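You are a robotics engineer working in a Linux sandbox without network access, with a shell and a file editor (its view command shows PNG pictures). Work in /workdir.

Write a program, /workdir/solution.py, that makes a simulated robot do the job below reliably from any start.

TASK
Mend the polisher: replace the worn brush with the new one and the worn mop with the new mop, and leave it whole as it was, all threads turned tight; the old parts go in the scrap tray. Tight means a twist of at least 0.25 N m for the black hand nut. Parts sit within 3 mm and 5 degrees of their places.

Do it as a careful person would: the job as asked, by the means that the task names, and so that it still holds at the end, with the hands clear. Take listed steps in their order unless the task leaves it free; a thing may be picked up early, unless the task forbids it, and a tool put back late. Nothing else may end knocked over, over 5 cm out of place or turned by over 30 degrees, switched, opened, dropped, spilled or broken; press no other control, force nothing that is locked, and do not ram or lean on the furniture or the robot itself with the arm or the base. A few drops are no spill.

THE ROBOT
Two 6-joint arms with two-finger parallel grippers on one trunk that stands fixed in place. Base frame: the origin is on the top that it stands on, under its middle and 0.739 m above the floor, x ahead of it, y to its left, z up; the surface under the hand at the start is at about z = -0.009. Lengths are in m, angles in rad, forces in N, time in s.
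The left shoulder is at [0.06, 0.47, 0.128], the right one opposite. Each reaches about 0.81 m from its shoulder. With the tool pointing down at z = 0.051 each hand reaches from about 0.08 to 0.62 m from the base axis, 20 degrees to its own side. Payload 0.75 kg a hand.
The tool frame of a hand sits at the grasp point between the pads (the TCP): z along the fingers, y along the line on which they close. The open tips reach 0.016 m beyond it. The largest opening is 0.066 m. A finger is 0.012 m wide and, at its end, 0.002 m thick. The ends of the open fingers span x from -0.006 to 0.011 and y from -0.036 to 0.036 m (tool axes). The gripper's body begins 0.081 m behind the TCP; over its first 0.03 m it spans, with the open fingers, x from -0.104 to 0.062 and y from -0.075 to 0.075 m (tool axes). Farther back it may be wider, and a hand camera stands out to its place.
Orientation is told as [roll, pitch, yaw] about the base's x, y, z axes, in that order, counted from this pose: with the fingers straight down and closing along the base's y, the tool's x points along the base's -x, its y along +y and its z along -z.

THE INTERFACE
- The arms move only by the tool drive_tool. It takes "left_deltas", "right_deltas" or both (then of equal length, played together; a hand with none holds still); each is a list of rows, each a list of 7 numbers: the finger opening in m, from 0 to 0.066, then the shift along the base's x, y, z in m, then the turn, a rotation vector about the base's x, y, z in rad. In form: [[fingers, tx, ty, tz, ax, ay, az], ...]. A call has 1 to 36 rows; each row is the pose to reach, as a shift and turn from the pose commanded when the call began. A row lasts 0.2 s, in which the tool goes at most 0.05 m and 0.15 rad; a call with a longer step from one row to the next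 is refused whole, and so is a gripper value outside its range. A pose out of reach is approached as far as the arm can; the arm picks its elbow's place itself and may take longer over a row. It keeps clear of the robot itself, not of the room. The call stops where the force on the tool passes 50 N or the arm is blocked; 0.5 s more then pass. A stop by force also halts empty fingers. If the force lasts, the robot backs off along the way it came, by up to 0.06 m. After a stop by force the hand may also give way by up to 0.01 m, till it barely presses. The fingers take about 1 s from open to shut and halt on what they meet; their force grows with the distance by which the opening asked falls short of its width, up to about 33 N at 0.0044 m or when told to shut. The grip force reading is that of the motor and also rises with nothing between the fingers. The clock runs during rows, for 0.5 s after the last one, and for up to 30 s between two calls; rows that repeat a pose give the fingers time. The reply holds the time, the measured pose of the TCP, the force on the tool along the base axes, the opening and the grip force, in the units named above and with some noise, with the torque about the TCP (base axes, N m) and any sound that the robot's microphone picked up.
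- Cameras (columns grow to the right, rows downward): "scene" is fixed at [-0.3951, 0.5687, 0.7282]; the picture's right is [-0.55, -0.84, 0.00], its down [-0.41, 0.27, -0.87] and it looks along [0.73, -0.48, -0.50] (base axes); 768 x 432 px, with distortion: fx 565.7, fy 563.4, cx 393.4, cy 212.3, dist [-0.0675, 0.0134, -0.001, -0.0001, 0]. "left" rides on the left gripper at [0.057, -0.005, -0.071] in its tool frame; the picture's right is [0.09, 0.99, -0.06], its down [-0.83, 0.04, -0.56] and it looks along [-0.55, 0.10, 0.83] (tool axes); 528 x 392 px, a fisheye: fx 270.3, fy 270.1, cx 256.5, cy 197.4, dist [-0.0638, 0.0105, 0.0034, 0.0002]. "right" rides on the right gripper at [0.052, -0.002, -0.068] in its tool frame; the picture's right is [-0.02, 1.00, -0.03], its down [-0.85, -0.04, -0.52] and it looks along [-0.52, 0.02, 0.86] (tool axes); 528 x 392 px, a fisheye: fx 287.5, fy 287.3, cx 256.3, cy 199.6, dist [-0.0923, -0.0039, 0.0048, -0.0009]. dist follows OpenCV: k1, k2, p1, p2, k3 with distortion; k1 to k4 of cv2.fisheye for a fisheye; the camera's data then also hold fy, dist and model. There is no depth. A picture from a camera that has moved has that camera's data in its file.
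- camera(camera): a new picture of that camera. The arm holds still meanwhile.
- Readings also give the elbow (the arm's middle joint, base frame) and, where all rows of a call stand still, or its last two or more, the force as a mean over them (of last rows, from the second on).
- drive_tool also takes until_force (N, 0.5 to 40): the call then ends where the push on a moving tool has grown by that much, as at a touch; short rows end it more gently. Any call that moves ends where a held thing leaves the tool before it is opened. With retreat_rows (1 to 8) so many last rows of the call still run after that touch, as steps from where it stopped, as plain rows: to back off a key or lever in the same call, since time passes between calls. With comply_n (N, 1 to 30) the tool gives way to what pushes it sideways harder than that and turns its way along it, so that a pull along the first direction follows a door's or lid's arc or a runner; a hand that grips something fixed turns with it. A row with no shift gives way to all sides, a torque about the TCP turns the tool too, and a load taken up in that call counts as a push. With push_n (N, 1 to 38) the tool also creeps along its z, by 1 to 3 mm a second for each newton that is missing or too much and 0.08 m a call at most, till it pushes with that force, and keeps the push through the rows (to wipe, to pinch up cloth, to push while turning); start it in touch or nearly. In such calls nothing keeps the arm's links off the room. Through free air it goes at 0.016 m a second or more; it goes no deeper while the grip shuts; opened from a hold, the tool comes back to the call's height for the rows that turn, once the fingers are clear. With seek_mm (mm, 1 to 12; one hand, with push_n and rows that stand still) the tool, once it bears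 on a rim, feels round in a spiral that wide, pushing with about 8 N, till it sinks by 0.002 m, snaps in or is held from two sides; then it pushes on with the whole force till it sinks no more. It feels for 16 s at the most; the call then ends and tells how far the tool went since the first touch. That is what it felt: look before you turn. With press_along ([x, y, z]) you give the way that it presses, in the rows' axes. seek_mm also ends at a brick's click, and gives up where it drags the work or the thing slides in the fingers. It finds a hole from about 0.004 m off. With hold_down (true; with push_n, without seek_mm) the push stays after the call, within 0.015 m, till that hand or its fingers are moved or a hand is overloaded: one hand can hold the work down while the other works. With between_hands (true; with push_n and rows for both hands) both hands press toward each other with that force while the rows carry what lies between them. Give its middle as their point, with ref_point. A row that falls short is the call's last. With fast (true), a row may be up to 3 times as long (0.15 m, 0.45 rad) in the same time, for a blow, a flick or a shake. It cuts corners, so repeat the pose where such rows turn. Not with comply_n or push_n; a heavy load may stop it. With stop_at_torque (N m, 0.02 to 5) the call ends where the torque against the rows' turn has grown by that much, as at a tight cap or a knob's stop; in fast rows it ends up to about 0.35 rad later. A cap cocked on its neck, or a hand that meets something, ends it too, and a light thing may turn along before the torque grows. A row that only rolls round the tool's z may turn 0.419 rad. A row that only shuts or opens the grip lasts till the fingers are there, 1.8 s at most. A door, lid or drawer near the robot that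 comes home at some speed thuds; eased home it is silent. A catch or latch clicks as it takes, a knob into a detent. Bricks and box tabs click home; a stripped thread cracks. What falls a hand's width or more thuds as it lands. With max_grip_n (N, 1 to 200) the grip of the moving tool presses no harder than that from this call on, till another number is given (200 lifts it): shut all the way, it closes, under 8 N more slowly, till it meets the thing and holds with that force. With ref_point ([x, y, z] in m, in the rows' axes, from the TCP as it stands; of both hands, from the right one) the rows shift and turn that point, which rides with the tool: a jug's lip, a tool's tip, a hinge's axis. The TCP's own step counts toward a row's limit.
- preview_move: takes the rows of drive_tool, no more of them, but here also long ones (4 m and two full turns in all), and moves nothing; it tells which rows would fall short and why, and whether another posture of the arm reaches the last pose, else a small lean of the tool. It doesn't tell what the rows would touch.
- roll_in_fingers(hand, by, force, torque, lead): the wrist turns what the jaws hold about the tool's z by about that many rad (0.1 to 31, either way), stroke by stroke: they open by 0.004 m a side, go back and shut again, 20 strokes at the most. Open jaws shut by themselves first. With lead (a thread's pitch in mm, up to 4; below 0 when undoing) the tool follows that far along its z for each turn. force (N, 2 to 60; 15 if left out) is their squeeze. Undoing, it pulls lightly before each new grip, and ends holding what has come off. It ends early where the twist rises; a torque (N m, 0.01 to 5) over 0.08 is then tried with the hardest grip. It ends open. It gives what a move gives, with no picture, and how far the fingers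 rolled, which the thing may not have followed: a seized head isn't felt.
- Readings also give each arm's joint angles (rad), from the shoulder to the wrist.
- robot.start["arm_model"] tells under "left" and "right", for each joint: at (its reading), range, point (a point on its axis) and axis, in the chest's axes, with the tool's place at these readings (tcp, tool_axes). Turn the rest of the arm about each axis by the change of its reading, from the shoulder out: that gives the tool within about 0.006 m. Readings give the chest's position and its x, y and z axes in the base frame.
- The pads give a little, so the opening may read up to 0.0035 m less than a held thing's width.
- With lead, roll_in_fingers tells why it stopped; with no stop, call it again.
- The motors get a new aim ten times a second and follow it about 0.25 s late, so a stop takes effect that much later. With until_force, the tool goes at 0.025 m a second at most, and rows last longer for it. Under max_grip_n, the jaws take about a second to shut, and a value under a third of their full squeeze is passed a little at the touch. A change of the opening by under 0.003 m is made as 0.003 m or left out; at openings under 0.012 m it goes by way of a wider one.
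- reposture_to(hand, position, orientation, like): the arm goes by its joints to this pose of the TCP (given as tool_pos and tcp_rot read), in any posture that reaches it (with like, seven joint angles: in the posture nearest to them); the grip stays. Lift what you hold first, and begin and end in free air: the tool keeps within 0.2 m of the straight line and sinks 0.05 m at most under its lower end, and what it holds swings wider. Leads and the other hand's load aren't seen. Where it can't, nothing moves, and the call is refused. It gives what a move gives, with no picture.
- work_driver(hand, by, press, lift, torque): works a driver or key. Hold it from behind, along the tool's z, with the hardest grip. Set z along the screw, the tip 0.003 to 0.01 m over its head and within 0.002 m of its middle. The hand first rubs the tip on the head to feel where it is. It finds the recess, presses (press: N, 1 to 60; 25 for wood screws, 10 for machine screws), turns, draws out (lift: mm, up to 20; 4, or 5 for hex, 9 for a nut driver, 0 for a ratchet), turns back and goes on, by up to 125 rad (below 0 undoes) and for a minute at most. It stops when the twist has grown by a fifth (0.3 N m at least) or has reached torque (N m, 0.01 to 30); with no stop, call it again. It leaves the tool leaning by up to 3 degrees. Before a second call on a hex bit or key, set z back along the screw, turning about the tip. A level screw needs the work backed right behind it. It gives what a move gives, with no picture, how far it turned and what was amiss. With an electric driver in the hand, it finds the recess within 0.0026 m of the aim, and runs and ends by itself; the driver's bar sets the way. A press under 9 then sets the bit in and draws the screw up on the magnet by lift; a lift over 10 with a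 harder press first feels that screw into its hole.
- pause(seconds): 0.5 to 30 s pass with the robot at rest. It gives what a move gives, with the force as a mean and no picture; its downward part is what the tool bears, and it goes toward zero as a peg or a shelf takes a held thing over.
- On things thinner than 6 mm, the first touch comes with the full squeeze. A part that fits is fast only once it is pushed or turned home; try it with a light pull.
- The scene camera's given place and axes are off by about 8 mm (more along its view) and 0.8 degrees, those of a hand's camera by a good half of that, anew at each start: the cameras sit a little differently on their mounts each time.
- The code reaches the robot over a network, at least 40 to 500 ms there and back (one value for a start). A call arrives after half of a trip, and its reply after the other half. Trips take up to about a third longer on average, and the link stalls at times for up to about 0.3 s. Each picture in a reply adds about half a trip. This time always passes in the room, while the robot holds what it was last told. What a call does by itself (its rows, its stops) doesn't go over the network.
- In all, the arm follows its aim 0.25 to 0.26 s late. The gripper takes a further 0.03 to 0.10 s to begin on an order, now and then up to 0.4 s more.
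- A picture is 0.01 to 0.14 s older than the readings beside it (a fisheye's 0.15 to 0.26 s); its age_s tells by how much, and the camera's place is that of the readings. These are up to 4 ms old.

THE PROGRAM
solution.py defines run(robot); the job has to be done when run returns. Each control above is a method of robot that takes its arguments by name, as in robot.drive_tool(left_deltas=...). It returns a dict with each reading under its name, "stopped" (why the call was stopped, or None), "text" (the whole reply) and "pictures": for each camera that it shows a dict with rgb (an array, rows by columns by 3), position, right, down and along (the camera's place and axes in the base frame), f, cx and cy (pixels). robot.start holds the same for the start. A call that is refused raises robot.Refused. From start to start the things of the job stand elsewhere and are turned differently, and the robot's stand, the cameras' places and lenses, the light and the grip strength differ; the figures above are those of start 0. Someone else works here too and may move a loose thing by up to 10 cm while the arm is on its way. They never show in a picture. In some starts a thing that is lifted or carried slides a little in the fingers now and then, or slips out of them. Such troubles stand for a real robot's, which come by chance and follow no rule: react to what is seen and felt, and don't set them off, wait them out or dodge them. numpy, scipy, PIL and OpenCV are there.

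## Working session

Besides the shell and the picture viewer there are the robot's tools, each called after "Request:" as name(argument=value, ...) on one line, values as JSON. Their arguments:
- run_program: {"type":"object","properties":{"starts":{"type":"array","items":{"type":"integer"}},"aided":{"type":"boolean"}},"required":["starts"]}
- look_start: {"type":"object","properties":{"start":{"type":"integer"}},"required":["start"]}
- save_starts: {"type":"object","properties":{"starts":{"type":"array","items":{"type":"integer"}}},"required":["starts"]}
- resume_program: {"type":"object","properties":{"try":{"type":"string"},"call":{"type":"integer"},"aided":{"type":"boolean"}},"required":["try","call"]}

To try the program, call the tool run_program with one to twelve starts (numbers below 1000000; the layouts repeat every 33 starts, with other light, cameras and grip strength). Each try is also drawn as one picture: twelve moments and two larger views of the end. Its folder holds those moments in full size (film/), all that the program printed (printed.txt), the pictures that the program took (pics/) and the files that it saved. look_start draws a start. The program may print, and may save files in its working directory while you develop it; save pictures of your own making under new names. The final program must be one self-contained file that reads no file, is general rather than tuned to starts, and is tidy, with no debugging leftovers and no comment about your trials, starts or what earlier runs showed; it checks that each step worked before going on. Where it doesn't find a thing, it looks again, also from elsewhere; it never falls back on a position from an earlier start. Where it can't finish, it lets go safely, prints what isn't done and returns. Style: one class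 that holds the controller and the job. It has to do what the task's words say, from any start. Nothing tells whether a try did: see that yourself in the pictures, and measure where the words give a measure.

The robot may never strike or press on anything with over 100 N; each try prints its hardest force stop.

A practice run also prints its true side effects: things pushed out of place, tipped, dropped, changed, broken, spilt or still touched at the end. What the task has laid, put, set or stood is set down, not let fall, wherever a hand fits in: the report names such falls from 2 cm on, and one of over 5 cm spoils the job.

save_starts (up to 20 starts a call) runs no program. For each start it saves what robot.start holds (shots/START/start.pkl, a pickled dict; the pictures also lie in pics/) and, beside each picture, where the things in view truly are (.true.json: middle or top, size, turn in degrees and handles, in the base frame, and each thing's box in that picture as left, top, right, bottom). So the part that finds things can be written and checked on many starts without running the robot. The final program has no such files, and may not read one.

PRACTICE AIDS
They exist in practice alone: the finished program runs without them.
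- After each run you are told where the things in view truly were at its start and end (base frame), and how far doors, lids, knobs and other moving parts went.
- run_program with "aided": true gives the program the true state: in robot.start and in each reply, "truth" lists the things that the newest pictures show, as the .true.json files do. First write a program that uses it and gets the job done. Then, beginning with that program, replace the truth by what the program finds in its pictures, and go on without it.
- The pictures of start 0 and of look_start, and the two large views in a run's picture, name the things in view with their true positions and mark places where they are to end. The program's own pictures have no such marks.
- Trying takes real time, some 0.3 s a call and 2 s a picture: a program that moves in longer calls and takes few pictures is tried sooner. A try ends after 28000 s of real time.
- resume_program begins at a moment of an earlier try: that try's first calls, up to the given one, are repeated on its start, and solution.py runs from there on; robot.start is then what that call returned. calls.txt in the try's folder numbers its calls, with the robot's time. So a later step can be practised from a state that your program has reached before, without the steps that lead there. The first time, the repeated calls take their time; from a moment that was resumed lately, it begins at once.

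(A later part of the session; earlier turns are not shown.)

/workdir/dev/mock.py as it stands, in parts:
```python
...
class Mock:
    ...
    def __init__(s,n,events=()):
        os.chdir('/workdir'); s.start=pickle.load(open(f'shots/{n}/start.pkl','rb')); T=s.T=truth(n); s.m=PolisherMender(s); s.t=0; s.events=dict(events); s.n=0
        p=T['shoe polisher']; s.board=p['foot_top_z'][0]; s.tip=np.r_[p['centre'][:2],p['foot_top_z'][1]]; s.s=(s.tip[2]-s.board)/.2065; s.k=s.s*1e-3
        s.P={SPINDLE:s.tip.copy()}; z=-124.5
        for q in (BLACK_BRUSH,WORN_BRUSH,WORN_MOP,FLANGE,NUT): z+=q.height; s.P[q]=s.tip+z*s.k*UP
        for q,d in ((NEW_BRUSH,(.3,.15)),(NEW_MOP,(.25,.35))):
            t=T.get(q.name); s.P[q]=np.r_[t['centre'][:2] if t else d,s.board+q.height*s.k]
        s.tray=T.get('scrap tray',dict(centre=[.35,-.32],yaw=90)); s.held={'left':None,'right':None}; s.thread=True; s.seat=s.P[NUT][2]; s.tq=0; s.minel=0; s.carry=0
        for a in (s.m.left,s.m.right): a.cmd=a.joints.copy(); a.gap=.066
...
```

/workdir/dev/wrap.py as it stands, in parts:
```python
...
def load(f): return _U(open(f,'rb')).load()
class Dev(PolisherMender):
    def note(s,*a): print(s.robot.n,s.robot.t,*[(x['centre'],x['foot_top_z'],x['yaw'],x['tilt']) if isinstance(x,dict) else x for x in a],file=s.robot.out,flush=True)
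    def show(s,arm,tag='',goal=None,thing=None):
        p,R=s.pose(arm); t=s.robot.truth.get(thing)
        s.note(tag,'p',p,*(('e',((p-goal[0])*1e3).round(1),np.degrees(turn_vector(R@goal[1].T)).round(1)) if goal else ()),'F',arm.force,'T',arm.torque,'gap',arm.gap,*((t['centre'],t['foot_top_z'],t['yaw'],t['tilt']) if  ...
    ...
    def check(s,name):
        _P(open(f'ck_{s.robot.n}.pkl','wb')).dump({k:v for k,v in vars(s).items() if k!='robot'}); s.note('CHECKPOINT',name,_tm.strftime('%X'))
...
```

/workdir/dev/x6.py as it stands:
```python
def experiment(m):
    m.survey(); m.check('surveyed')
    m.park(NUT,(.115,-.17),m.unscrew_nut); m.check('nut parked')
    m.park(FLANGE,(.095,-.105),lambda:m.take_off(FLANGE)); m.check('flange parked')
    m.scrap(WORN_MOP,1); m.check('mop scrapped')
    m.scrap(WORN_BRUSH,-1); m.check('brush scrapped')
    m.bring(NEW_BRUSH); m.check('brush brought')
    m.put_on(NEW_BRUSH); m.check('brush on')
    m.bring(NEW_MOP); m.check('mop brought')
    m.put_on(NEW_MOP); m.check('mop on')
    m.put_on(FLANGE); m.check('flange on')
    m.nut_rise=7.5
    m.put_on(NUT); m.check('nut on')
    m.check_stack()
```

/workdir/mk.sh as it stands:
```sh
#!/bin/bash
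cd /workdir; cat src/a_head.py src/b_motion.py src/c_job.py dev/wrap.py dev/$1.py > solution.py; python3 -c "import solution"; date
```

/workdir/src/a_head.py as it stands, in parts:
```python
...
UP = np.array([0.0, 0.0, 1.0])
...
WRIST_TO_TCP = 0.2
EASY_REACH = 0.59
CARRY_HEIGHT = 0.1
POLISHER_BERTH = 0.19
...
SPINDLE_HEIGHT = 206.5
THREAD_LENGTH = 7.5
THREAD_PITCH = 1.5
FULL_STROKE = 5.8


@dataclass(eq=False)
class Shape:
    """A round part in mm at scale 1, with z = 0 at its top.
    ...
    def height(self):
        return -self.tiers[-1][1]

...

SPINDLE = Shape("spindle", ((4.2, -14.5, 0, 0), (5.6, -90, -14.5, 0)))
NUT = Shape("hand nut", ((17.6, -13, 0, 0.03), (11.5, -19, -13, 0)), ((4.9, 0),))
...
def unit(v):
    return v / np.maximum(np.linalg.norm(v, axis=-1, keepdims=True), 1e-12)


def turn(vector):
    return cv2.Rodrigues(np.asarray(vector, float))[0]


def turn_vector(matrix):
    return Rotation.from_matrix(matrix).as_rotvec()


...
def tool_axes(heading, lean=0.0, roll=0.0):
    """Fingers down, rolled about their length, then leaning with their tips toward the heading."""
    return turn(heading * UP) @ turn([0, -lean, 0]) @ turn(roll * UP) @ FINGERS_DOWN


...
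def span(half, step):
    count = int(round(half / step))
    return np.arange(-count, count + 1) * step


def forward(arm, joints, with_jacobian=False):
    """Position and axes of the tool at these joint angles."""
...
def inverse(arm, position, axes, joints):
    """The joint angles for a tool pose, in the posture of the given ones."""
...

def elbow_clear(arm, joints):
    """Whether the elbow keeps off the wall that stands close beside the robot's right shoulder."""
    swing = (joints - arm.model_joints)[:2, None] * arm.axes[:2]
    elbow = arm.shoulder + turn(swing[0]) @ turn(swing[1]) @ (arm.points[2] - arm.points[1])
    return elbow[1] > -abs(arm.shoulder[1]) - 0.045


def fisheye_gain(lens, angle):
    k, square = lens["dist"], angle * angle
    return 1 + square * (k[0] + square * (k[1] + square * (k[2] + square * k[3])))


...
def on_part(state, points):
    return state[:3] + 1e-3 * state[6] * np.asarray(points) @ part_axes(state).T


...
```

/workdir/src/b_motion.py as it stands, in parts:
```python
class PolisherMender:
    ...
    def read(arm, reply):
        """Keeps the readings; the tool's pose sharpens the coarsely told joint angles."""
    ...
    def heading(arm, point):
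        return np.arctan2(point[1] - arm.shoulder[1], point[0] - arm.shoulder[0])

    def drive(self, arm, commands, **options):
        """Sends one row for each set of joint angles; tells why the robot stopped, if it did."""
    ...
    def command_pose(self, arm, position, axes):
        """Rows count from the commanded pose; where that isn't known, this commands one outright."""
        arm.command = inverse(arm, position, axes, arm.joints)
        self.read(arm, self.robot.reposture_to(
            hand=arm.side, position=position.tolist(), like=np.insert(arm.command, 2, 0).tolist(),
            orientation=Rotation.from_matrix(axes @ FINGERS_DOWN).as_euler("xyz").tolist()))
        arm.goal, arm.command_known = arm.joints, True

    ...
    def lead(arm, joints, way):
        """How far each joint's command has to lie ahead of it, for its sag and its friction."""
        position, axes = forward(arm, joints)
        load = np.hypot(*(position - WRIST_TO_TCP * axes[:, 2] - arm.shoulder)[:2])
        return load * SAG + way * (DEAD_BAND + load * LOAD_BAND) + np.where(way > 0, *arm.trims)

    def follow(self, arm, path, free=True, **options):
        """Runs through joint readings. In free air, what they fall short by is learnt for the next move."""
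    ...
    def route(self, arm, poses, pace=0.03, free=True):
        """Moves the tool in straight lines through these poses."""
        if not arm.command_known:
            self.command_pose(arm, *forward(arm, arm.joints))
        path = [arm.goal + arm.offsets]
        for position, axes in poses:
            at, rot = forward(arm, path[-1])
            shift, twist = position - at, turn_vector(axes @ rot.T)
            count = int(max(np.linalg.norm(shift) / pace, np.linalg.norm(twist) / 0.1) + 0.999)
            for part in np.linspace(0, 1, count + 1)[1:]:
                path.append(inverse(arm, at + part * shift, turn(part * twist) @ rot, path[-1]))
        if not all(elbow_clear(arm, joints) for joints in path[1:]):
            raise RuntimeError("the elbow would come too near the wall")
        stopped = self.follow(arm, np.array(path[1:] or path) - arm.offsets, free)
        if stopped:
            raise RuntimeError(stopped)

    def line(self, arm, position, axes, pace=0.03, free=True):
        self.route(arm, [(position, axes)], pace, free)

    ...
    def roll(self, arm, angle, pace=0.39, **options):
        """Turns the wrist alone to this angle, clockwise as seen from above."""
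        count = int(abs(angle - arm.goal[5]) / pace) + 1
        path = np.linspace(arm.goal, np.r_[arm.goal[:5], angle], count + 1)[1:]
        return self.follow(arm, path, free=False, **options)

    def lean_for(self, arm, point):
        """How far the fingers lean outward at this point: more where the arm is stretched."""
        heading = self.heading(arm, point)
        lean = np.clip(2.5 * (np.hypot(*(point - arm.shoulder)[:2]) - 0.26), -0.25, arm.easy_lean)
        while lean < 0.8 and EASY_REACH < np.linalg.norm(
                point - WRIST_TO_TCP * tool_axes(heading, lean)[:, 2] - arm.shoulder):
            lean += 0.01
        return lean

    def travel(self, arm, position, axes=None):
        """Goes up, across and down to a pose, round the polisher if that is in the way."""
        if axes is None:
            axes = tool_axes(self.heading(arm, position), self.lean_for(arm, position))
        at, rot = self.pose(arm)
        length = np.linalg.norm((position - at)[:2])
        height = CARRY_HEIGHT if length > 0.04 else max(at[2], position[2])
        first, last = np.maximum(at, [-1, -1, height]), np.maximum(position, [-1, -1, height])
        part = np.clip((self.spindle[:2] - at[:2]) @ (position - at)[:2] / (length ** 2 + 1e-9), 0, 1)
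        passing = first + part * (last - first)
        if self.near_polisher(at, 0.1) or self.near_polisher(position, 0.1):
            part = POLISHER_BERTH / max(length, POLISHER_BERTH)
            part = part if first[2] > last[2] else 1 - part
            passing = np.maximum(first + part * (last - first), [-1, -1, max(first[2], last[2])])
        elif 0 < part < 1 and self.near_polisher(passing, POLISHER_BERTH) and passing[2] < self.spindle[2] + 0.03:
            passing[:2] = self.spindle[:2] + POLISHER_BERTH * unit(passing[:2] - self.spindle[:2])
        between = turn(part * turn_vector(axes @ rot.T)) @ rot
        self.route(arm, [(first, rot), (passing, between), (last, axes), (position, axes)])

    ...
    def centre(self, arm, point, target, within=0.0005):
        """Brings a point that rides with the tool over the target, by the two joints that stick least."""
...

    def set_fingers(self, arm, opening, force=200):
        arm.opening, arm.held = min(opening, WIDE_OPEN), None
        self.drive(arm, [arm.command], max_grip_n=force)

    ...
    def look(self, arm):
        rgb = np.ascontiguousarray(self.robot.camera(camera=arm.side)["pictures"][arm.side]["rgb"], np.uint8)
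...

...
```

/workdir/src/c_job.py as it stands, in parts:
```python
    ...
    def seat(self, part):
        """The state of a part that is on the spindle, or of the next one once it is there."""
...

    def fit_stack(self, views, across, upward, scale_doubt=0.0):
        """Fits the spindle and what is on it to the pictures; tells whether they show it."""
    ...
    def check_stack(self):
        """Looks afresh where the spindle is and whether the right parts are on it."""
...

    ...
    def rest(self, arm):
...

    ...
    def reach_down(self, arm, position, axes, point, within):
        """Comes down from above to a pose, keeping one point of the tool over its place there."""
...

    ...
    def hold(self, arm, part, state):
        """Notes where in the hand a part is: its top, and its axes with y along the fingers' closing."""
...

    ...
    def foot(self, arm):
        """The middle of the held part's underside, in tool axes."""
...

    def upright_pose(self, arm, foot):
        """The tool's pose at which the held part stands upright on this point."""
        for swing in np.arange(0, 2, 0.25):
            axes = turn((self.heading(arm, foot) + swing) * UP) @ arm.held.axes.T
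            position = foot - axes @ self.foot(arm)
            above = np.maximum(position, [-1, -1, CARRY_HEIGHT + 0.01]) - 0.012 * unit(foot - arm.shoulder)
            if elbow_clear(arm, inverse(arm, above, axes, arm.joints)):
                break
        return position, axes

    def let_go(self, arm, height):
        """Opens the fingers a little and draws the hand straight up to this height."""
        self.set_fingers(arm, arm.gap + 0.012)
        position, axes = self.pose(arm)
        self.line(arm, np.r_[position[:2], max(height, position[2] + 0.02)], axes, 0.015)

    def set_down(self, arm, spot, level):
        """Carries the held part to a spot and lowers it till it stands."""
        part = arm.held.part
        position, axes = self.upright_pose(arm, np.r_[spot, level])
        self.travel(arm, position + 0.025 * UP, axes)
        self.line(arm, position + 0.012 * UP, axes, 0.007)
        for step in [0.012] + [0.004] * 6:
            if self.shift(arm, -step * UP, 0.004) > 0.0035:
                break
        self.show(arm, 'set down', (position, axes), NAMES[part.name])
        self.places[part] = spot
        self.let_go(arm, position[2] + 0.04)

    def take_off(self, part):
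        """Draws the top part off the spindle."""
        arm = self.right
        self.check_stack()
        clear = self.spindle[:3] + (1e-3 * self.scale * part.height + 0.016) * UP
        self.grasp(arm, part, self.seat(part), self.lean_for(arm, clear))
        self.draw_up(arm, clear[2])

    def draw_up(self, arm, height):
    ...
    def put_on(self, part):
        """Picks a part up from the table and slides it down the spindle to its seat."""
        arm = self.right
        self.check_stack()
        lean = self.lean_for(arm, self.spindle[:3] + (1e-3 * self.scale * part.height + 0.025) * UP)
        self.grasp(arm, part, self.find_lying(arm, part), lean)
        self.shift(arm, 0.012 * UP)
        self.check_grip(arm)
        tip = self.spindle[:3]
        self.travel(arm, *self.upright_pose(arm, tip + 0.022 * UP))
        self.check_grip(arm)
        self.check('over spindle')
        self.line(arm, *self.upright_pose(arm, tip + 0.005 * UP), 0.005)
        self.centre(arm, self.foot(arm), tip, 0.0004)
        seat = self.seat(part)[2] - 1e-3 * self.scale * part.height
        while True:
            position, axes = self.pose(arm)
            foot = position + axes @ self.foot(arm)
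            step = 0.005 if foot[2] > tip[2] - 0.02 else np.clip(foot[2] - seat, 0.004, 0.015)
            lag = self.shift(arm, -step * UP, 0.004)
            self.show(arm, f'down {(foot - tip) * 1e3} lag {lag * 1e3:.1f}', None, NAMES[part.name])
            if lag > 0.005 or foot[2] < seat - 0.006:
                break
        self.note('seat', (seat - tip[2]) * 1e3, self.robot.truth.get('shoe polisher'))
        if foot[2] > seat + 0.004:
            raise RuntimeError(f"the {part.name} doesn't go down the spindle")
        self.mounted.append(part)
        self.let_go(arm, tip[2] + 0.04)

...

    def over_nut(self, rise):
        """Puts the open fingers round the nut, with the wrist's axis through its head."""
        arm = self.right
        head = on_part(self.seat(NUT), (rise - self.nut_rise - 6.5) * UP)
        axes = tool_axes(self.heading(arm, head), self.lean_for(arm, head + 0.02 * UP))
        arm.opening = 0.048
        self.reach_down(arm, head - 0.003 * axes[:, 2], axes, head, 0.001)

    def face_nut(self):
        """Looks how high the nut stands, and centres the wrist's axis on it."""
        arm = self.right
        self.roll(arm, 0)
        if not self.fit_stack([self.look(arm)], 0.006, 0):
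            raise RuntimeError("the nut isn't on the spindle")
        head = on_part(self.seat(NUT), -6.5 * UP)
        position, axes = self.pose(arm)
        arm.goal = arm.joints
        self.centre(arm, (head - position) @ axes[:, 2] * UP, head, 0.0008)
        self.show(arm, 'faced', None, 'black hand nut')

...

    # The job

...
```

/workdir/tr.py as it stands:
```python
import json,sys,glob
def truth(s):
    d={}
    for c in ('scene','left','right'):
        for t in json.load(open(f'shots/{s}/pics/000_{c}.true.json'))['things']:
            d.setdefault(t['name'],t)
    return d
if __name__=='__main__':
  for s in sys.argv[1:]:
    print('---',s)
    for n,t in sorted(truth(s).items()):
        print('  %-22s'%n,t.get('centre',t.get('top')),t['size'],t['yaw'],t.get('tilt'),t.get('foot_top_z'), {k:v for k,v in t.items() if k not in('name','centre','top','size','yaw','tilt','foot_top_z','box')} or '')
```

```bash
cd /workdir
python3 - <<'E'
def sub(f,a,b,end=None):
    s=open(f).read(); i=s.index(a); j=s.index(end,i) if end else i+len(a); open(f,'w').write(s[:i]+b+s[j:])
open('dev/ed.py','w').write('''def sub(f,a,b,end=None):
    f='/workdir/src/'+{'a':'a_head','b':'b_motion','c':'c_job'}[f]+'.py' if len(f)==1 else f
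    s=open(f).read(); i=s.index(a); j=s.index(end,i) if end else i+len(a); open(f,'w').write(s[:i]+b+s[j:])
''')
import sys; sys.path.insert(0,'dev'); from ed import sub
sub('a','SPINDLE = Shape','SPINDLE = Shape("spindle", ((3.9, -1.5, 0, 0), (4.8, -19, -2.5, 0), (5.6, -90, -21, 0)))\n','NUT = ')
sub('a','EASY_REACH = 0.59\n','ARM_LENGTH = 0.6057\n')
sub('a','THREAD_LENGTH = 7.5','SURELY_THREADED = 5.0')
sub('a','def elbow_clear','''def leaned(arm, position, axes, lean):
    return turn(lean * np.cross(unit((position - arm.shoulder) * [1, 1, 0]), UP)) @ axes


def needed_lean(arm, position, axes, margin=0.0):
    """The least further lean that keeps the elbow bent and off the wall beside the right shoulder."""
    for lean in sorted(span(0.8, 0.005), key=abs):
        wrist = position - WRIST_TO_TCP * leaned(arm, position, axes, lean)[:, 2] - arm.shoulder
        reach = np.linalg.norm(wrist)
        if reach < ARM_LENGTH - 0.005 - margin:
            slope = np.arcsin(wrist[2] / reach) + np.arccos(reach / ARM_LENGTH)
            elbow = arm.shoulder[1] + ARM_LENGTH / 2 * np.cos(slope) * unit(wrist[:2])[1]
            if elbow > -abs(arm.shoulder[1]) - 0.052 + margin:
                return lean
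    raise RuntimeError(f"the {arm.side} hand can't reach {np.round(position, 3)}")


def in_steps(start, poses, pace):
    """Poses a row apart on the straight ways from the start through the given ones."""
    steps = []
    for (at, rot), (position, axes) in zip([start] + poses, poses):
        shift, twist = position - at, turn_vector(axes @ rot.T)
        count = int(max(np.linalg.norm(shift) / pace, np.linalg.norm(twist) / 0.1) + 0.999)
        steps += [(at + part * shift, turn(part * twist) @ rot) for part in np.linspace(0, 1, count + 1)[1:]]
    return steps or [start]


''','def fisheye_gain')
sub('b','        path = [arm.goal + arm.offsets]\n','''        path = [arm.goal + arm.offsets]
        start = forward(arm, path[0])
        poses = [(at, leaned(arm, at, rot, needed_lean(arm, at, rot))) for at, rot in in_steps(start, poses, pace)]
        for pose in in_steps(start, poses, pace):
            path.append(inverse(arm, *pose, path[-1]))
        stopped = self.follow(arm, np.array(path[1:]) - arm.offsets, free)
''','        if stopped:\n            raise')
sub('b','        heading = self.heading(arm, point)\n        lean = np.clip','''        lean = np.clip(2.5 * (np.hypot(*(point - arm.shoulder)[:2]) - 0.26), -0.25, arm.easy_lean)
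        return lean + needed_lean(arm, point, tool_axes(self.heading(arm, point), lean), 0.004)

''','    def travel')
sub('c','        for swing in np.arange(0, 2, 0.25):','''        for swing in np.arange(0, 2, 0.25):
            axes = turn((self.heading(arm, foot) + swing) * UP) @ arm.held.axes.T
            position = foot - axes @ self.foot(arm)
            if needed_lean(arm, position + 0.04 * UP, axes, 0.004) >= 0:
                break
        return position, axes

    def let_go(self, arm, height):
        """Stops pressing, opens the fingers a little and draws the hand straight up to this height."""
        rising = np.linalg.solve(forward(arm, arm.joints, True)[2], np.r_[UP, 0, 0, 0])
        arm.goal = arm.joints
        self.drive(arm, [arm.joints + self.lead(arm, arm.joints, np.array([0, -0.5, -0.5, 0, 0, 0]))])
        self.set_fingers(arm, arm.gap + 0.014)
        position, axes = self.pose(arm)
        self.line(arm, np.r_[position[:2], max(height, position[2] + 0.02)], axes, 0.015)

''','    def set_down')
sub('c','        rising = np.linalg','','        arm.goal = arm.joints\n        self.drive')
sub('c','self.lean_for(arm, self.spindle[:3] + (1e-3 * self.scale * part.height + 0.025) * UP)','self.lean_for(arm, self.spindle[:3] + (1e-3 * self.scale * part.height + 0.035) * UP)')
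sub('c','self.lean_for(arm, clear))','self.lean_for(arm, clear + 0.01 * UP))')
sub('c','    def over_nut','''    def over_nut(self):
        """Puts the open fingers round the nut, with the wrist's axis through its head; tells their lean."""
        arm = self.right
        self.check_stack()
        head, lean = on_part(self.seat(NUT), -6.5 * UP), self.lean_for(arm, self.spindle[:3] + 0.012 * UP)
        axes = tool_axes(self.heading(arm, head), lean)
        arm.opening = NUT_OPENING
        self.reach_down(arm, head - 0.006 * axes[:, 2], axes, head, 0.001)
        return lean

    def face_nut(self):
        """Looks how high the nut stands, follows it there and centres the wrist's axis on it."""
        arm = self.right
        self.roll(arm, 0)
        if not self.fit_stack([self.look(arm)], 0.006, 0):
            raise RuntimeError("the nut isn't on the spindle")
        head = on_part(self.seat(NUT), -6.5 * UP)
        arm.goal = arm.joints
        too_low = head[2] + 0.006 - self.pose(arm)[0][2]
        if abs(too_low) > 0.0025:
            self.shift(arm, too_low * UP)
        position, axes = self.pose(arm)
        self.centre(arm, (head - position) @ axes[:, 2] * UP, head, 0.0008)
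        self.show(arm, f'faced {too_low * 1e3:.1f}', None, 'black hand nut')

    def twist(self):
        """The clockwise torque with which the right wrist bears on the nut."""
        return self.right.torque @ forward(self.right, self.right.joints)[1][:, 2] * -1

    def stroke(self, length, force, push=0.0, **options):
        """Turns the nut clockwise by about this angle and lets go of it; tells whether it met a stop."""
        arm = self.right
        self.roll(arm, -length / 2)
        self.set_fingers(arm, 0, force)
        if push:
            self.shift(arm, -push * UP)
        stopped = self.roll(arm, length / 2, **options)
        self.show(arm, f'stroke {length:.2f} twist {self.twist():.2f} q6 {arm.joints[5]:.2f}', None, 'black hand nut')
        self.set_fingers(arm, NUT_OPENING)
        if stopped:
            self.command_pose(arm, *forward(arm, arm.joints + self.lead(arm, arm.joints, np.zeros(6))))
        return bool(stopped)

    @staticmethod
    def short_stroke(lean):
        """A stroke that is short enough for leaning fingers not to cock a loose nut."""
        return min(2.4, 0.15 / max(lean, 0.01))

    def unscrew_nut(self):
        arm = self.right
        short = self.short_stroke(self.over_nut())
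        self.note('short', short)
        self.face_nut()
        self.stroke(-1.0, FULL_GRIP, pace=0.15)
        for _ in range(40):
            self.face_nut()
            left = 2 * np.pi * (SURELY_THREADED - self.nut_rise) / THREAD_PITCH
            if left < -2 * np.pi:
                self.set_fingers(arm, 0)
                self.hold(arm, NUT, self.seat(NUT))
                position, axes = self.pose(arm)
                arm.goal = arm.joints
                lag = self.shift(arm, 0.006 * UP, 0.003)
                self.show(arm, f'pull {lag * 1e3:.1f}', None, 'black hand nut')
                if lag < 0.0035:
                    return self.draw_up(arm, position[2] + 0.022)
                self.line(arm, position, axes, free=False)
                self.set_fingers(arm, NUT_OPENING)
            self.stroke(-np.clip(left, short, FULL_STROKE), LIGHT_GRIP)
        raise RuntimeError("the nut doesn't come off")

    def screw_nut(self):
        short = self.short_stroke(self.over_nut())
        for _ in range(30):
            self.face_nut()
            if self.nut_rise > SURELY_THREADED:
                self.stroke(short, LIGHT_GRIP, 0.002)
            elif self.stroke(FULL_STROKE, LIGHT_GRIP, stop_at_torque=0.15):
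                break
        self.check('run down')

    def tighten_nut(self):
        arm = self.right
        self.face_nut()
        self.roll(arm, -0.4)
        self.set_fingers(arm, 0)
        for _ in range(40):
            self.roll(arm, arm.goal[5] + 0.02)
            self.show(arm, f'tighten twist {self.twist():.2f} q6 {arm.joints[5]:.3f} lag {arm.command[5] - arm.joints[5]:.3f}', None, 'black hand nut')
            if abs(self.twist()) > 0.5:
                break
        self.set_fingers(arm, NUT_OPENING)

''','    # The job')
sub('a','FULL_STROKE = 5.8\n','FULL_STROKE = 5.8\nNUT_OPENING = 0.048\nLIGHT_GRIP = 12\nFULL_GRIP = 200\n')
sub('b','force=200','force=FULL_GRIP')
sub('dev/x6.py','    m.check_stack()\n','    m.screw_nut(); m.tighten_nut(); m.let_go(m.right,m.spindle[2]+.05); m.rest(m.right)\n')
sub('dev/mock.py',"p=T['shoe polisher']; s.board=p['foot_top_z'][0]; s.tip=np.r_[p['centre'][:2],p['foot_top_z'][1]]","p=T.get('shoe polisher') or dict(centre=([T[k] for k in ('black hand nut','worn mop','black disc brush','steel flange','worn brush') if k in T]+[dict(centre=[.36,.02])])[0]['centre'],foot_top_z=[0,.21]); s.board=p['foot_top_z'][0]; s.tip=np.r_[p['centre'][:2],p['foot_top_z'][1]]")
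E
./mk.sh x6; python3 dev/mock.py 17 6 2>&1 | tail -12; grep -E "short|STOP" /tmp/mock/notes.txt
```

```text
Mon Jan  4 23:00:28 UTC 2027
17 t 906 pics 118 elbow -0.512 on: ['flange', 'hand nut', 'new brush', 'new mop'] rise 0.0 cpu 26
6 t 748 pics 96 elbow -0.509 on: ['flange', 'hand nut', 'new brush', 'new mop'] rise 0.0 cpu 22
61 74.2 short 2.4
493 687.7 STOP torque ['drive', 'follow', 'follow', 'roll', 'stroke', 'screw_nut']
```

```bash
cd /workdir && cp solution.py /tmp/solution_copy.py && (nohup python3 dev/mock.py $(seq 0 32) > /tmp/mockall.txt 2>&1 &)
```

```text
(no output)
```

Request:
run_program(starts=[6,17], aided=true)

```text
start 6: the program ran to its end; ended at 615 s after 423 calls; force stops 0; side effects: bp mop is still touched; picture: runs/017_start6/film.png
truly, at the start (base frame, m): black disc brush middle [0.317, -0.058, 0.096], turned -91.0 degrees; new brush middle [0.27, 0.15, 0.016], turned 8.0 degrees; new mop middle [0.285, 0.412, 0.006], turned -17.0 degrees; steel flange middle [0.317, -0.058, 0.18], turned -91.0 degrees; black hand nut middle [0.317, -0.058, 0.195], turned 66.0 degrees; worn brush middle [0.317, -0.058, 0.129], turned -91.0 degrees; worn mop middle [0.317, -0.058, 0.16], turned -91.0 degrees; scrap top [0.316, -0.313, 0.004], turned 89.0 degrees; shoe polisher middle [0.317, -0.058, 0.1], turned -91.0 degrees; polisher work board middle [0.304, -0.038, -0.004], turned -90.0 degrees; scrap tray middle [0.316, -0.313, 0.015], turned 89.0 degrees; polisher leaflet middle [0.566, 0.221, 0.124], turned -91.0 degrees
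truly, at the end (base frame, m): black disc brush middle [0.317, -0.057, 0.096], turned -91.0 degrees; new brush middle [0.318, -0.057, 0.129], turned -47.0 degrees; new mop middle [0.318, -0.058, 0.169], turned -110.0 degrees; steel flange middle [0.096, -0.098, -0.003], turned -66.0 degrees; black hand nut middle [0.112, -0.167, 0.001], turned 75.0 degrees; worn brush middle [0.271, -0.31, 0.021], turned -113.0 degrees; worn mop middle [0.369, -0.313, 0.019], turned -123.0 degrees; scrap top [0.317, -0.313, 0.004], turned 89.0 degrees; shoe polisher middle [0.317, -0.057, 0.1], turned -91.0 degrees; polisher work board middle [0.304, -0.038, -0.004], turned -90.0 degrees; scrap tray middle [0.317, -0.313, 0.015], turned 89.0 degrees; polisher leaflet middle [0.566, 0.221, 0.124], turned -91.0 degrees
Traceback (most recent call last):
  File "solution.py", line 1078, in run
    try: experiment(m)
         ~~~~~~~~~~^^^
  File "solution.py", line 1092, in experiment
    m.put_on(NEW_MOP); m.check('mop on')
    ~~~~~~~~^^^^^^^^^
  File "solution.py", line 916, in put_on
    raise RuntimeError(f"the {part.name} doesn't go down the spindle")
RuntimeError: the new mop doesn't go down the spindle

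start 17: the program ran to its end; ended at 680 s after 415 calls; force stops 0; side effects: bp brown is still touched; picture: runs/017_start17/film.png
truly, at the start (base frame, m): black disc brush middle [0.339, 0.018, 0.107], turned -66.0 degrees; new brush middle [0.288, 0.148, 0.024], turned 78.0 degrees; new mop middle [0.201, 0.33, 0.022], turned -18.0 degrees; steel flange middle [0.339, 0.018, 0.196], turned -66.0 degrees; black hand nut middle [0.339, 0.018, 0.212], turned -66.0 degrees; worn brush middle [0.339, 0.018, 0.142], turned -66.0 degrees; worn mop middle [0.339, 0.018, 0.175], turned -66.0 degrees; scrap top [0.351, -0.31, 0.01], turned 95.0 degrees; scrap tray middle [0.351, -0.31, 0.02], turned 95.0 degrees; shoe polisher middle [0.339, 0.018, 0.112], turned -66.0 degrees; polisher work board middle [0.324, -0.002, 0.002], turned -85.0 degrees
truly, at the end (base frame, m): black disc brush middle [0.34, 0.017, 0.107], turned -56.0 degrees; new brush middle [0.34, 0.018, 0.204], turned 31.0 degrees; new mop middle [0.201, 0.329, 0.022], turned -18.0 degrees; steel flange middle [0.091, -0.094, 0.004], turned -142.0 degrees; black hand nut middle [0.111, -0.164, 0.007], turned 135.0 degrees; worn brush middle [0.309, -0.312, 0.028], turned 38.0 degrees; worn mop middle [0.404, -0.306, 0.026], turned 37.0 degrees; scrap top [0.351, -0.31, 0.01], turned 95.0 degrees; shoe polisher middle [0.339, 0.018, 0.112], turned -66.0 degrees; polisher work board middle [0.324, -0.002, 0.002], turned -85.0 degrees; polisher leaflet middle [0.552, 0.314, 0.13], turned -85.0 degrees; scrap tray middle [0.351, -0.31, 0.02], turned 95.0 degrees
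Traceback (most recent call last):
  File "solution.py", line 1078, in run
    try: experiment(m)
         ~~~~~~~~~~^^^
  File "solution.py", line 1090, in experiment
    m.put_on(NEW_BRUSH); m.check('brush on')
    ~~~~~~~~^^^^^^^^^^^
  File "solution.py", line 916, in put_on
    raise RuntimeError(f"the {part.name} doesn't go down the spindle")
RuntimeError: the new brush doesn't go down the spindle
```

```bash
cd /workdir; cat > dev/nt.sh <<'E'
#!/bin/bash
# nt.sh RUN from to [regex]
awk -v a=$2 -v b=$3 '$1+0>=a && $1+0<=b' /workdir/runs/$1/notes.txt | grep -E "${4:-.}" | sed -E 's/ p \[[^]]*\]//; s/ T \[[^]]*\]//; s/  +/ /g; s/\[ /[/g; s/(\.[0-9]{4})[0-9]+/\1/g; s/, /,/g; s/0\.([0-9])/.\1/g' | cut -c1-200
E
chmod +x dev/nt.sh; dev/nt.sh 017_start6 300 999 'down|inhand|seat|CHECK|stack|STOP'; echo;  dev/nt.sh 017_start17 380 999 'down|inhand|seat|CHECK|stack|STOP'; grep -E "^[0-9]+ t|Error|FALL" /tmp/mockall.txt | cut -c1-150 | grep -v "'flange', 'hand nut', 'new brush', 'new mop'\] rise 0.0"; wc -l /tmp/mockall.txt
```

```text
313 433.4 set down e [-.8 -3.1 3.4] [-.9 -.1 -.4] F [-.3 -1.2 14.1] gap .0281 [.109,.031,.009] [-.009,.027] -19.0 1
317 441.0 CHECKPOINT brush brought 23:11:34
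323 448.8 stack [.3177 -.0527 .2005 -0. -0. .4808 .9752] [.5952]
340 492.1 inhand new brush [.7186 -.0802 -.1253 .2519 -3.4266 86.9671 975.2392] [.6688]
342 496.3 inhand new brush [-.0212 -.0673 -.2709 -.4389 -11.7501 -13.7088 975.2392] [.7536]
342 496.3 CHECKPOINT over spindle 23:13:47
346 501.3 down [.1222 .1389 2.5823] lag -.3 F [13.3 21.9 8.4] gap .029 [.318,-.057,.217] [.199,.234] -46.0 1
347 502.5 down [.574 1.0086 -2.7056] lag -.2 F [12.7 21.1 8.5] gap .029 [.318,-.057,.211] [.194,.229] -46.0 1
348 503.7 down [.4728 .7441 -7.6084] lag -.8 F [13.4 2.7 8.6] gap .029 [.318,-.058,.206] [.188,.224] -46.0 1
349 504.9 down [.1827 .4362 -13.2356] lag -.5 F [12. 20. 7.8] gap .029 [.317,-.058,.201] [.183,.219] -46.0 1
350 506.1 down [-.2697 .1445 -17.9672] lag -.8 F [11.4 2.2 7. ] gap .029 [.318,-.057,.196] [.178,.214] -47.0 1
351 507.7 down [.114 .745 -23.191] lag -.4 F [12. 20. 6.5] gap .0289 [.318,-.057,.182] [.164,.199] -47.0 1
352 509.3 down [-.0276 .6847 -37.76 ] lag -.4 F [9.8 17.2 5. ] gap .0289 [.317,-.057,.166] [.149,.184] -47.0 1
353 51.9 down [-.2778 .779 -52.8469] lag .3 F [1.8 16.9 5.3] gap .0289 [.317,-.057,.152] [.134,.17] -47.0 1
354 512.5 down [-.0852 .8441 -67.1442] lag 2.8 F [5.8 10. .9] gap .0289 [.317,-.058,.14] [.122,.157] -47.0 1
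355 514.0 down [-.0302 -.0861 -79.6857] lag 4.1 F [8.3 13.4 2.9] gap .0289 [.318,-.058,.132] [.115,.15] -47.0 1
356 515.0 down [.1503 .1464 -86.9208] lag 4.7 F [7.5 13.2 6.4] gap .0289 [.318,-.058,.129] [.111,.146] -47.0 1
357 516.0 down [-.0823 .2051 -9.3211] lag 8.5 F [7.2 12.2 8.6] gap .0289 [.318,-.057,.129] [.112,.146] -47.0 1
357 516.0 seat -88.2591 ([.317,-.057,.1],[.0,.2],-91.0,0)
360 52.0 CHECKPOINT brush on 23:14:18
391 569.1 set down e [-1.9 .8 3.1] [-.2 .1 .1] F [.5 -2.4 7.1] gap .03 [.108,.039,.006] [-.008,.021] -86.0 0
395 576.7 CHECKPOINT mop brought 23:15:09
401 584.4 stack [.3176 -.0525 .2001 -0. -0. .4808 .9752] [.6047]
413 60.0 inhand new mop [.253 -.0792 .3199 -.3654 -15.8381 -7.5882 975.2392] [.7956]
415 604.2 inhand new mop [-.3074 .1523 .163 -2.3267 -24.3942 -6.306 975.2392] [.7946]
415 604.2 CHECKPOINT over spindle 23:15:34
418 608.2 down [-.2157 -.196 -2.2544] lag -2.9 F [12.5 19.2 7.6] gap .0293 [.318,-.059,.205] [.189,.222] -11.0 3
419 609.4 down [.1763 -.5747 -1.1723] lag -3.7 F [12.6 2.9 7.6] gap .0293 [.318,-.059,.199] [.183,.216] -11.0 3
420 61.6 down [.1709 -.6665 -15.951 ] lag -2.1 F [1.6 17.3 6.9] gap .0293 [.318,-.059,.196] [.18,.213] -11.0 3
421 611.8 down [.1472 -.3215 -19.3588] lag -4.0 F [11.9 19.9 7.6] gap .0293 [.318,-.058,.189] [.173,.206] -11.0 3
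422 613.5 down [.5217 -.0605 -26.2116] lag -2.1 F [10. 16.8 7. ] gap .0293 [.318,-.058,.176] [.16,.193] -11.0 3
423 615.1 down [.1193 .5725 -39.3577] lag 6.0 F [7.2 13. 1.7] gap .0293 [.318,-.058,.169] [.153,.185] -11.0 3
423 615.1 seat -55.1010 ([.317,-.057,.1],[.0,.2],-91.0,0)

383 631.9 stack [.3421 .0174 .2189 -0. -0. .412 1.0274] [.5763]
396 651.4 inhand new brush [2.7918 .0261 .8384 2.5568 -1.8263 -127.842 1027.3848] [.505]
398 656.2 inhand new brush [-.0663 -.0625 .0834 .65 -4.8216 41.0069 1027.3848] [.5475]
398 656.2 CHECKPOINT over spindle 23:17:47
410 672.3 down [.5311 .1333 2.6313] lag -.7 F [12.5 2.5 8.3] gap .0306 [.341,.018,.232] [.214,.251] 3.0 1
411 673.7 down [.4715 .2845 -3.1055] lag -.1 F [11.7 18.6 8.2] gap .0306 [.34,.019,.228] [.21,.246] 3.0 1
412 675.1 down [.5449 .4641 -7.487 ] lag -.6 F [11.9 20. 7.3] gap .0306 [.34,.019,.222] [.204,.24] 3.0 1
413 676.6 down [.4546 .4488 -12.953 ] lag -.8 F [11.3 19.6 6.7] gap .0306 [.34,.018,.217] [.199,.235] 3.0 0
414 678.0 down [.258 .1055 -18.2039] lag 2.0 F [10. 17.5 7.9] gap .0306 [.34,.018,.215] [.197,.233] 3.0 1
415 679.9 down [-.2008 .2419 -2.355 ] lag 5.7 F [6.7 11.8 5.3] gap .0304 [.34,.018,.204] [.186,.221] 31.0 0
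415 679.9 seat -92.9783 ([.339,.018,.112],[.006,.217],-66.0,0)
    raise RuntimeError(f"the {arm.side} hand can't reach {np.round(position, 3)}")
RuntimeError: the right hand can't reach [ 0.377 -0.034  0.221]
7 t 176 pics 36 elbow -0.509 on: ['worn brush', 'worn mop', 'flange', 'hand nut'] rise 6.9 cpu 6
    raise RuntimeError(f"the {arm.side} hand can't reach {np.round(position, 3)}")
RuntimeError: the right hand can't reach [ 0.364 -0.04   0.229]
9 t 177 pics 35 elbow -0.509 on: ['worn brush', 'worn mop', 'flange', 'hand nut'] rise 7.4 cpu 6
    raise RuntimeError(f"the {arm.side} hand can't reach {np.round(position, 3)}")
RuntimeError: the right hand can't reach [ 0.375 -0.038  0.222]
19 t 169 pics 35 elbow -0.509 on: ['worn brush', 'worn mop', 'flange', 'hand nut'] rise 7.2 cpu 6
    raise RuntimeError(f"the {arm.side} hand can't reach {np.round(position, 3)}")
RuntimeError: the right hand can't reach [0.345 0.011 0.209]
23 t 221 pics 41 elbow -0.509 on: ['worn brush', 'worn mop', 'flange', 'hand nut'] rise 7.0 cpu 7
    raise RuntimeError(f"the {arm.side} hand can't reach {np.round(position, 3)}")
RuntimeError: the right hand can't reach [ 0.304 -0.012  0.23 ]
27 t 177 pics 35 elbow -0.509 on: ['worn brush', 'worn mop', 'flange', 'hand nut'] rise 7.5 cpu 9
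74 /tmp/mockall.txt
```

```bash
cd /workdir && sed -i 's|s/0\\.(\[0-9\])/.\\1/g|s/\\b0\\.([0-9])/.\\1/g|' dev/nt.sh && cat > dev/jt.py <<'E'
import sys; sys.path.insert(0,'/workdir/dev')
from ov import *
L=load(f'/workdir/runs/{sys.argv[1]}/log.pkl'); by={l[0]:l for l in L['log']}
I=lambda x:np.round(x).astype(int)
for n,side,free,known,q0,goal,q,cmd,way,tr in L['moves']:
    if int(sys.argv[2])<=n<=int(sys.argv[3]):
        a=L['state'][side]; r=by[n][3]; J=forward(a,q,True)[2]; tau=J.T@np.r_[r[side+'_wrist_force'],r[side+'_ft_torque']]
        print(n,[b for b in by[n][4] if b not in('drive','follow','route','line')][0][:6],'dq',I((q-q0)*1e3)[:5],'err',I((goal-q)*1e3)[:5],'cmd-q',I((cmd-q)*1e3)[:5],'tau',tau.round(2)[:5],'trim',I(tr[:,1:3].T*1e3).ravel(),'q3 %.2f'%q[2])
E
python3 dev/jt.py 017_start6 350 357; python3 dev/jt.py 017_start6 415 423; python3 dev/jt.py 017_start17 398 415
```

```text
350 shift dq [  0  -3  23   0 -19] err [ 0 -2  0 -2  2] cmd-q [ -2 -40   3   0  -6] tau [ 0.61 -1.05 -4.62  0.03 -4.18] trim [-12 -12   8  12] q3 0.76
351 shift dq [ -1 -15  76   1 -59] err [ 1 -3  5 -4 -2] cmd-q [ -1 -42   7  -2 -10] tau [ 0.3  -1.16 -4.96 -0.03 -4.23] trim [-12 -12   8  12] q3 0.84
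352 shift dq [  0 -15  77   1 -65] err [ 1  1 -4 -5  5] cmd-q [ -1 -37  -1  -3  -3] tau [ 0.46 -1.   -4.41  0.11 -3.57] trim [-12 -12   8  12] q3 0.91
353 shift dq [  0  -7  59   0 -55] err [ 1  2 -3 -4  5] cmd-q [ -1 -36   0  -3  -2] tau [-0.05 -1.4  -4.85 -0.06 -3.61] trim [-12 -12   8  12] q3 0.97
354 shift dq [  0  -6  52  -2 -47] err [ 1  7 -2 -2  1] cmd-q [ -1 -32   1  -1  -7] tau [ 0.23  0.18 -2.27  0.13 -2.04] trim [-12 -12   8  12] q3 1.02
355 shift dq [  1   0  25  -2 -26] err [ 0  8  1 -1 -2] cmd-q [ -2 -31   4   1  -9] tau [ 0.1  -0.71 -3.7   0.   -2.77] trim [-12 -12   8  12] q3 1.05
356 shift dq [  0   0  12   0 -12] err [ 0  8  2 -1 -3] cmd-q [ -2 -30   4   1 -10] tau [ 0.37 -2.51 -4.66  0.11 -2.63] trim [-12 -12   8  12] q3 1.06
357 shift dq [  0  -6  10   0 -11] err [ 0 15  3 -1 -4] cmd-q [ -2 -23   6   1 -12] tau [ 0.24 -3.6  -5.1  -0.01 -2.4 ] trim [-12 -12   8  12] q3 1.07
416 put_on dq [ -2  -7  94   5 -61] err [-2 -6 -5 -2  4] cmd-q [ -4 -31   0  -1  -5] tau [ 0.39 -0.06 -2.29  0.03 -2.67] trim [-7 -3  6 12] q3 0.65
417 centre dq [-3 -2 15  0 -6] err [  0   2 -15   0   8] cmd-q [ -3 -28 -15  -1   5] tau [ 0.32 -0.99 -4.55 -0.03 -4.49] trim [-7 -3  6 12] q3 0.67
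418 shift dq [  0 -12  49  -3 -34] err [  0   2 -14   3  10] cmd-q [ -3 -27 -13   2   3] tau [-0.08 -1.19 -4.51  0.02 -4.13] trim [-7 -3  6 12] q3 0.72
419 shift dq [  0  -7  33   0 -24] err [  0   1 -15   4  10] cmd-q [ -3 -28 -14   3   4] tau [ 0.35 -1.18 -4.88  0.15 -4.42] trim [-7 -3  6 12] q3 0.75
420 shift dq [  0  -6  22   1 -18] err [-1  0 -7  3  5] cmd-q [ -4 -29  -6   2  -1] tau [ 0.2  -1.29 -4.27  0.15 -3.62] trim [-7 -3  6 12] q3 0.77
421 shift dq [  0  -3  29  -1 -24] err [-1 -3 -8  4  7] cmd-q [ -4 -32  -7   3   1] tau [ 0.35 -1.48 -4.97  0.08 -4.12] trim [-7 -3  6 12] q3 0.80
422 shift dq [  1 -15  69   1 -58] err [-1 -3 -2  2  5] cmd-q [ -4 -32  -1   1  -2] tau [ 0.28 -1.81 -4.72  0.13 -3.49] trim [-7 -3  6 12] q3 0.87
423 shift dq [  0 -18  53   0 -45] err [-1  6 11  2 -7] cmd-q [ -4 -23  12   1 -13] tau [ 0.44 -4.07 -5.24  0.2  -2.54] trim [-7 -3  6 12] q3 0.92
399 put_on dq [  6 -27 110   2 -75] err [ 0 -5  1  3  2] cmd-q [  3 -40   3   5  -5] tau [-0.51 -1.1  -5.17 -0.23 -4.8 ] trim [ -8 -12   7  12] q3 0.79
400 centre dq [1 0 1 4 5] err [ 0  0 -1 -4 -1] cmd-q [  3 -39   2   1  -6] tau [ 0.02  0.5  -1.88 -0.07 -2.34] trim [ -8 -12   7  12] q3 0.79
401 centre dq [ 0  0  0 -1  0] err [-2  0  0  1 -2] cmd-q [ -1 -39   2   1  -7] tau [-0.24  0.45 -1.61 -0.   -2.  ] trim [ -8 -12   7  12] q3 0.79
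402 centre dq [0 0 0 0 2] err [-1  0  0  0 -4] cmd-q [ -2 -39   2   1 -10] tau [-0.06  2.97  2.06 -0.02  0.37] trim [ -8 -12   7  12] q3 0.79
403 centre dq [ 0  0 -1  0  1] err [-1  0  1  0 -5] cmd-q [ -2 -39   3   1 -14] tau [0.59 3.92 3.45 0.25 1.35] trim [ -8 -12   7  12] q3 0.79
404 centre dq [ -1   0   0   0 -13] err [0 0 0 0 9] cmd-q [ -2 -39   2   1  -4] tau [ 0.28 -1.78 -5.48  0.05 -4.73] trim [ -8 -12   7  12] q3 0.79
405 centre dq [-2 -5 10  3 -2] err [  2   5 -10  -3  11] cmd-q [  0 -34  -8  -2   5] tau [ 0.58  0.79 -2.24  0.13 -2.97] trim [ -8 -12   7  12] q3 0.80
406 centre dq [0 0 0 0 1] err [1 0 0 0 2] cmd-q [  4 -34  -7  -2   3] tau [-0.41  1.16 -1.38 -0.17 -2.28] trim [ -8 -12   7  12] q3 0.80
407 centre dq [0 0 0 0 0] err [1 0 0 0 2] cmd-q [  4 -34  -7  -2   4] tau [-0.22  1.52 -0.99 -0.08 -2.06] trim [ -8 -12   7  12] q3 0.80
408 centre dq [0 0 0 0 0] err [1 0 0 0 2] cmd-q [  5 -34  -7  -2   5] tau [-0.13  1.04 -1.36 -0.06 -2.18] trim [ -8 -12   7  12] q3 0.80
409 centre dq [0 0 0 0 0] err [1 0 0 0 2] cmd-q [  5 -34  -7  -2   7] tau [-0.06  0.88 -1.35 -0.03 -2.09] trim [ -8 -12   7  12] q3 0.80
410 shift dq [  0  -1  21   0 -14] err [ 0 -6  9  0 -8] cmd-q [  5 -43  12  -2 -14] tau [-0.32 -1.34 -5.38 -0.13 -4.77] trim [ -8 -12   7  12] q3 0.82
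411 shift dq [  0  -7  26   0 -21] err [ 0 -6 11  0 -8] cmd-q [  5 -43  13  -2 -15] tau [-0.46 -1.61 -5.22 -0.2  -4.35] trim [ -8 -12   7  12] q3 0.85
412 shift dq [  0  -7  30   0 -23] err [-1 -5  8  0 -6] cmd-q [  5 -42  10  -2 -13] tau [-0.19 -1.06 -5.2  -0.13 -4.52] trim [ -8 -12   7  12] q3 0.88
413 shift dq [  0  -5  26   0 -19] err [-1 -5  7  0 -7] cmd-q [  5 -42   9  -2 -14] tau [ 0.02 -0.91 -5.04  0.   -4.35] trim [ -8 -12   7  12] q3 0.90
414 shift dq [  1  -9  24   0 -21] err [-1  0  7  1 -6] cmd-q [  4 -37   9  -1 -13] tau [ 0.1  -1.89 -5.26  0.06 -3.97] trim [ -8 -12   7  12] q3 0.93
415 shift dq [  0 -16  66   0 -56] err [-2  6  8  1 -7] cmd-q [  4 -32  11  -1 -13] tau [ 0.07 -1.27 -3.6  -0.03 -2.53] trim [ -8 -12   7  12] q3 0.99
```

```bash
cd /workdir && python3 dev/mock.py 27 >/dev/null; grep -A40 Traceback /tmp/mock/notes.txt | grep -E "File|Error" | cut -c1-120; tail -32 /tmp/mock/notes.txt | head -4 | cut -c1-150; python3 - <<'E'
import sys; sys.path.insert(0,'/workdir/dev')
from ov import *
L=load('runs/017_start17/log.pkl'); a=L['state']['right']; print(a.limits.T, a.offsets)
print(min(m[6][2] for m in L['moves'] if m[1]=='right'))
E
dev/nt.sh 017_start17 55 240 'short|stroke|pull| nut ' | sed -E 's/F \[[^]]*\]//' | cut -c1-110 | awk 'NR<3||NR>8'
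```

```text
  File "/workdir/solution.py", line 1078, in run
  File "/workdir/solution.py", line 1085, in experiment
  File "/workdir/solution.py", line 1019, in park
  File "/workdir/solution.py", line 988, in unscrew_nut
  File "/workdir/solution.py", line 498, in line
  File "/workdir/solution.py", line 493, in route
  File "/workdir/solution.py", line 1070, in follow
  File "/workdir/solution.py", line 478, in follow
  File "/workdir/solution.py", line 444, in drive
  File "/workdir/solution.py", line 1050, in call
  File "/workdir/dev/mock.py", line 65, in drive_tool
  File "/workdir/solution.py", line 145, in inverse
    raise RuntimeError(f"the {arm.side} hand can't reach {np.round(position, 3)}")
RuntimeError: the right hand can't reach [ 0.304 -0.012  0.23 ]
  File "/workdir/solution.py", line 1078, in run
    try: experiment(m)
         ~~~~~~~~~~^^^
  File "/workdir/solution.py", line 1085, in experiment
[[-3.0543 -1.8147  0.0285 -3.0591 -1.834  -3.0719]
 [ 3.0543  1.2222  3.1002  3.0495  2.1977  3.0367]] [ 0.      0.0005 -0.0064 -0.0048 -0.0014 -0.0176]
0.4589313362099617
58 93.0 nut -.8533 .4068 [.6527]
61 97.8 short .6382
92 151.1 nut 1.6178 .3122 [.7431]
96 161.8 stroke -5.80 twist -.09 q6 -2.90  gap .0335 [.339,.018,.216] [.207,.226] -170.0 0
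99 166.5 nut 2.8957 .6649 [.7649]
105 179.9 stroke -5.80 twist -.02 q6 -2.90  gap .0346 [.339,.018,.218] [.208,.227] 155.0 0
108 184.2 nut 4.3912 .0772 [.7905]
113 193.2 stroke -2.55 twist -.05 q6 -1.27  gap .0358 [.339,.018,.218] [.209,.228] -49.0 0
116 196.7 nut 5.0185 .6704 [.775]
122 206.2 stroke -.64 twist -.06 q6 -.32  gap .0362 [.339,.018,.219] [.209,.228] -14.0 0
125 209.1 nut 5.1763 .2861 [.7654]
131 217.8 stroke -.64 twist -.11 q6 -.31  gap .0362 [.339,.018,.219] [.209,.228] 22.0 0
134 221.1 nut 5.3743 .8893 [.7685]
140 229.8 stroke -.64 twist -.11 q6 -.31  gap .0364 [.339,.018,.219] [.209,.229] 58.0 0
143 232.6 nut 5.4051 .4660 [.724]
146 238.2 stroke -.64 twist -.11 q6 -.32  gap .0362 [.339,.018,.219] [.209,.229] 93.0 0
149 241.1 nut 5.5461 .0829 [.7955]
152 246.7 stroke -.64 twist -.12 q6 -.31  gap .0364 [.339,.018,.219] [.209,.229] 128.0 0
155 249.8 nut 5.8723 .6520 [.7905]
159 256.5 stroke -.64 twist -.11 q6 -.31  gap .0364 [.339,.018,.219] [.21,.229] 163.0 0
162 259.4 nut 5.8201 .2153 [.76]
167 267.8 stroke -.64 twist -.10 q6 -.32  gap .034 [.339,.018,.219] [.21,.229] -164.0 0
170 271.0 nut 5.8500 .7846 [.7858]
176 280.3 stroke -.64 twist -.09 q6 -.31  gap .0355 [.339,.018,.22] [.21,.229] -133.0 0
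179 283.1 nut 6.0495 .3154 [.7818]
184 291.3 stroke -.64 twist -.06 q6 -.32  gap .0347 [.339,.018,.22] [.21,.229] -101.0 0
187 294.1 nut 6.3835 .8546 [.7838]
191 300.6 stroke -.64 twist -.10 q6 -.31  gap .0349 [.339,.018,.22] [.21,.23] -66.0 0
194 303.5 nut 6.4951 .4358 [.7304]
197 308.8 stroke -.64 twist -.10 q6 -.31  gap .0349 [.339,.018,.22] [.21,.23] -30.0 0
200 311.6 nut 6.3279 -.0038 [.7934]
204 318.2 stroke -.64 twist -.09 q6 -.31  gap .0347 [.339,.018,.22] [.21,.23] 7.0 0
207 321.0 nut 6.7586 .6463 [.7883]
214 330.6 pull 6.0  gap .0355 [.339,.018,.22] [.21,.23] 7.0 0
219 338.3 stroke -.64 twist -.08 q6 -.31  gap .0344 [.339,.018,.22] [.211,.23] 42.0 0
222 341.2 nut 6.7430 .2558 [.7713]
225 345.6 pull 6.0  gap .0356 [.339,.018,.22] [.211,.23] 42.0 0
230 353.2 stroke -.64 twist -.10 q6 -.31  gap .0347 [.339,.018,.221] [.211,.23] 78.0 0
233 356.1 nut 6.9200 .8345 [.7759]
237 361.7 pull 5.7  gap .0356 [.339,.018,.221] [.211,.23] 78.0 0
```

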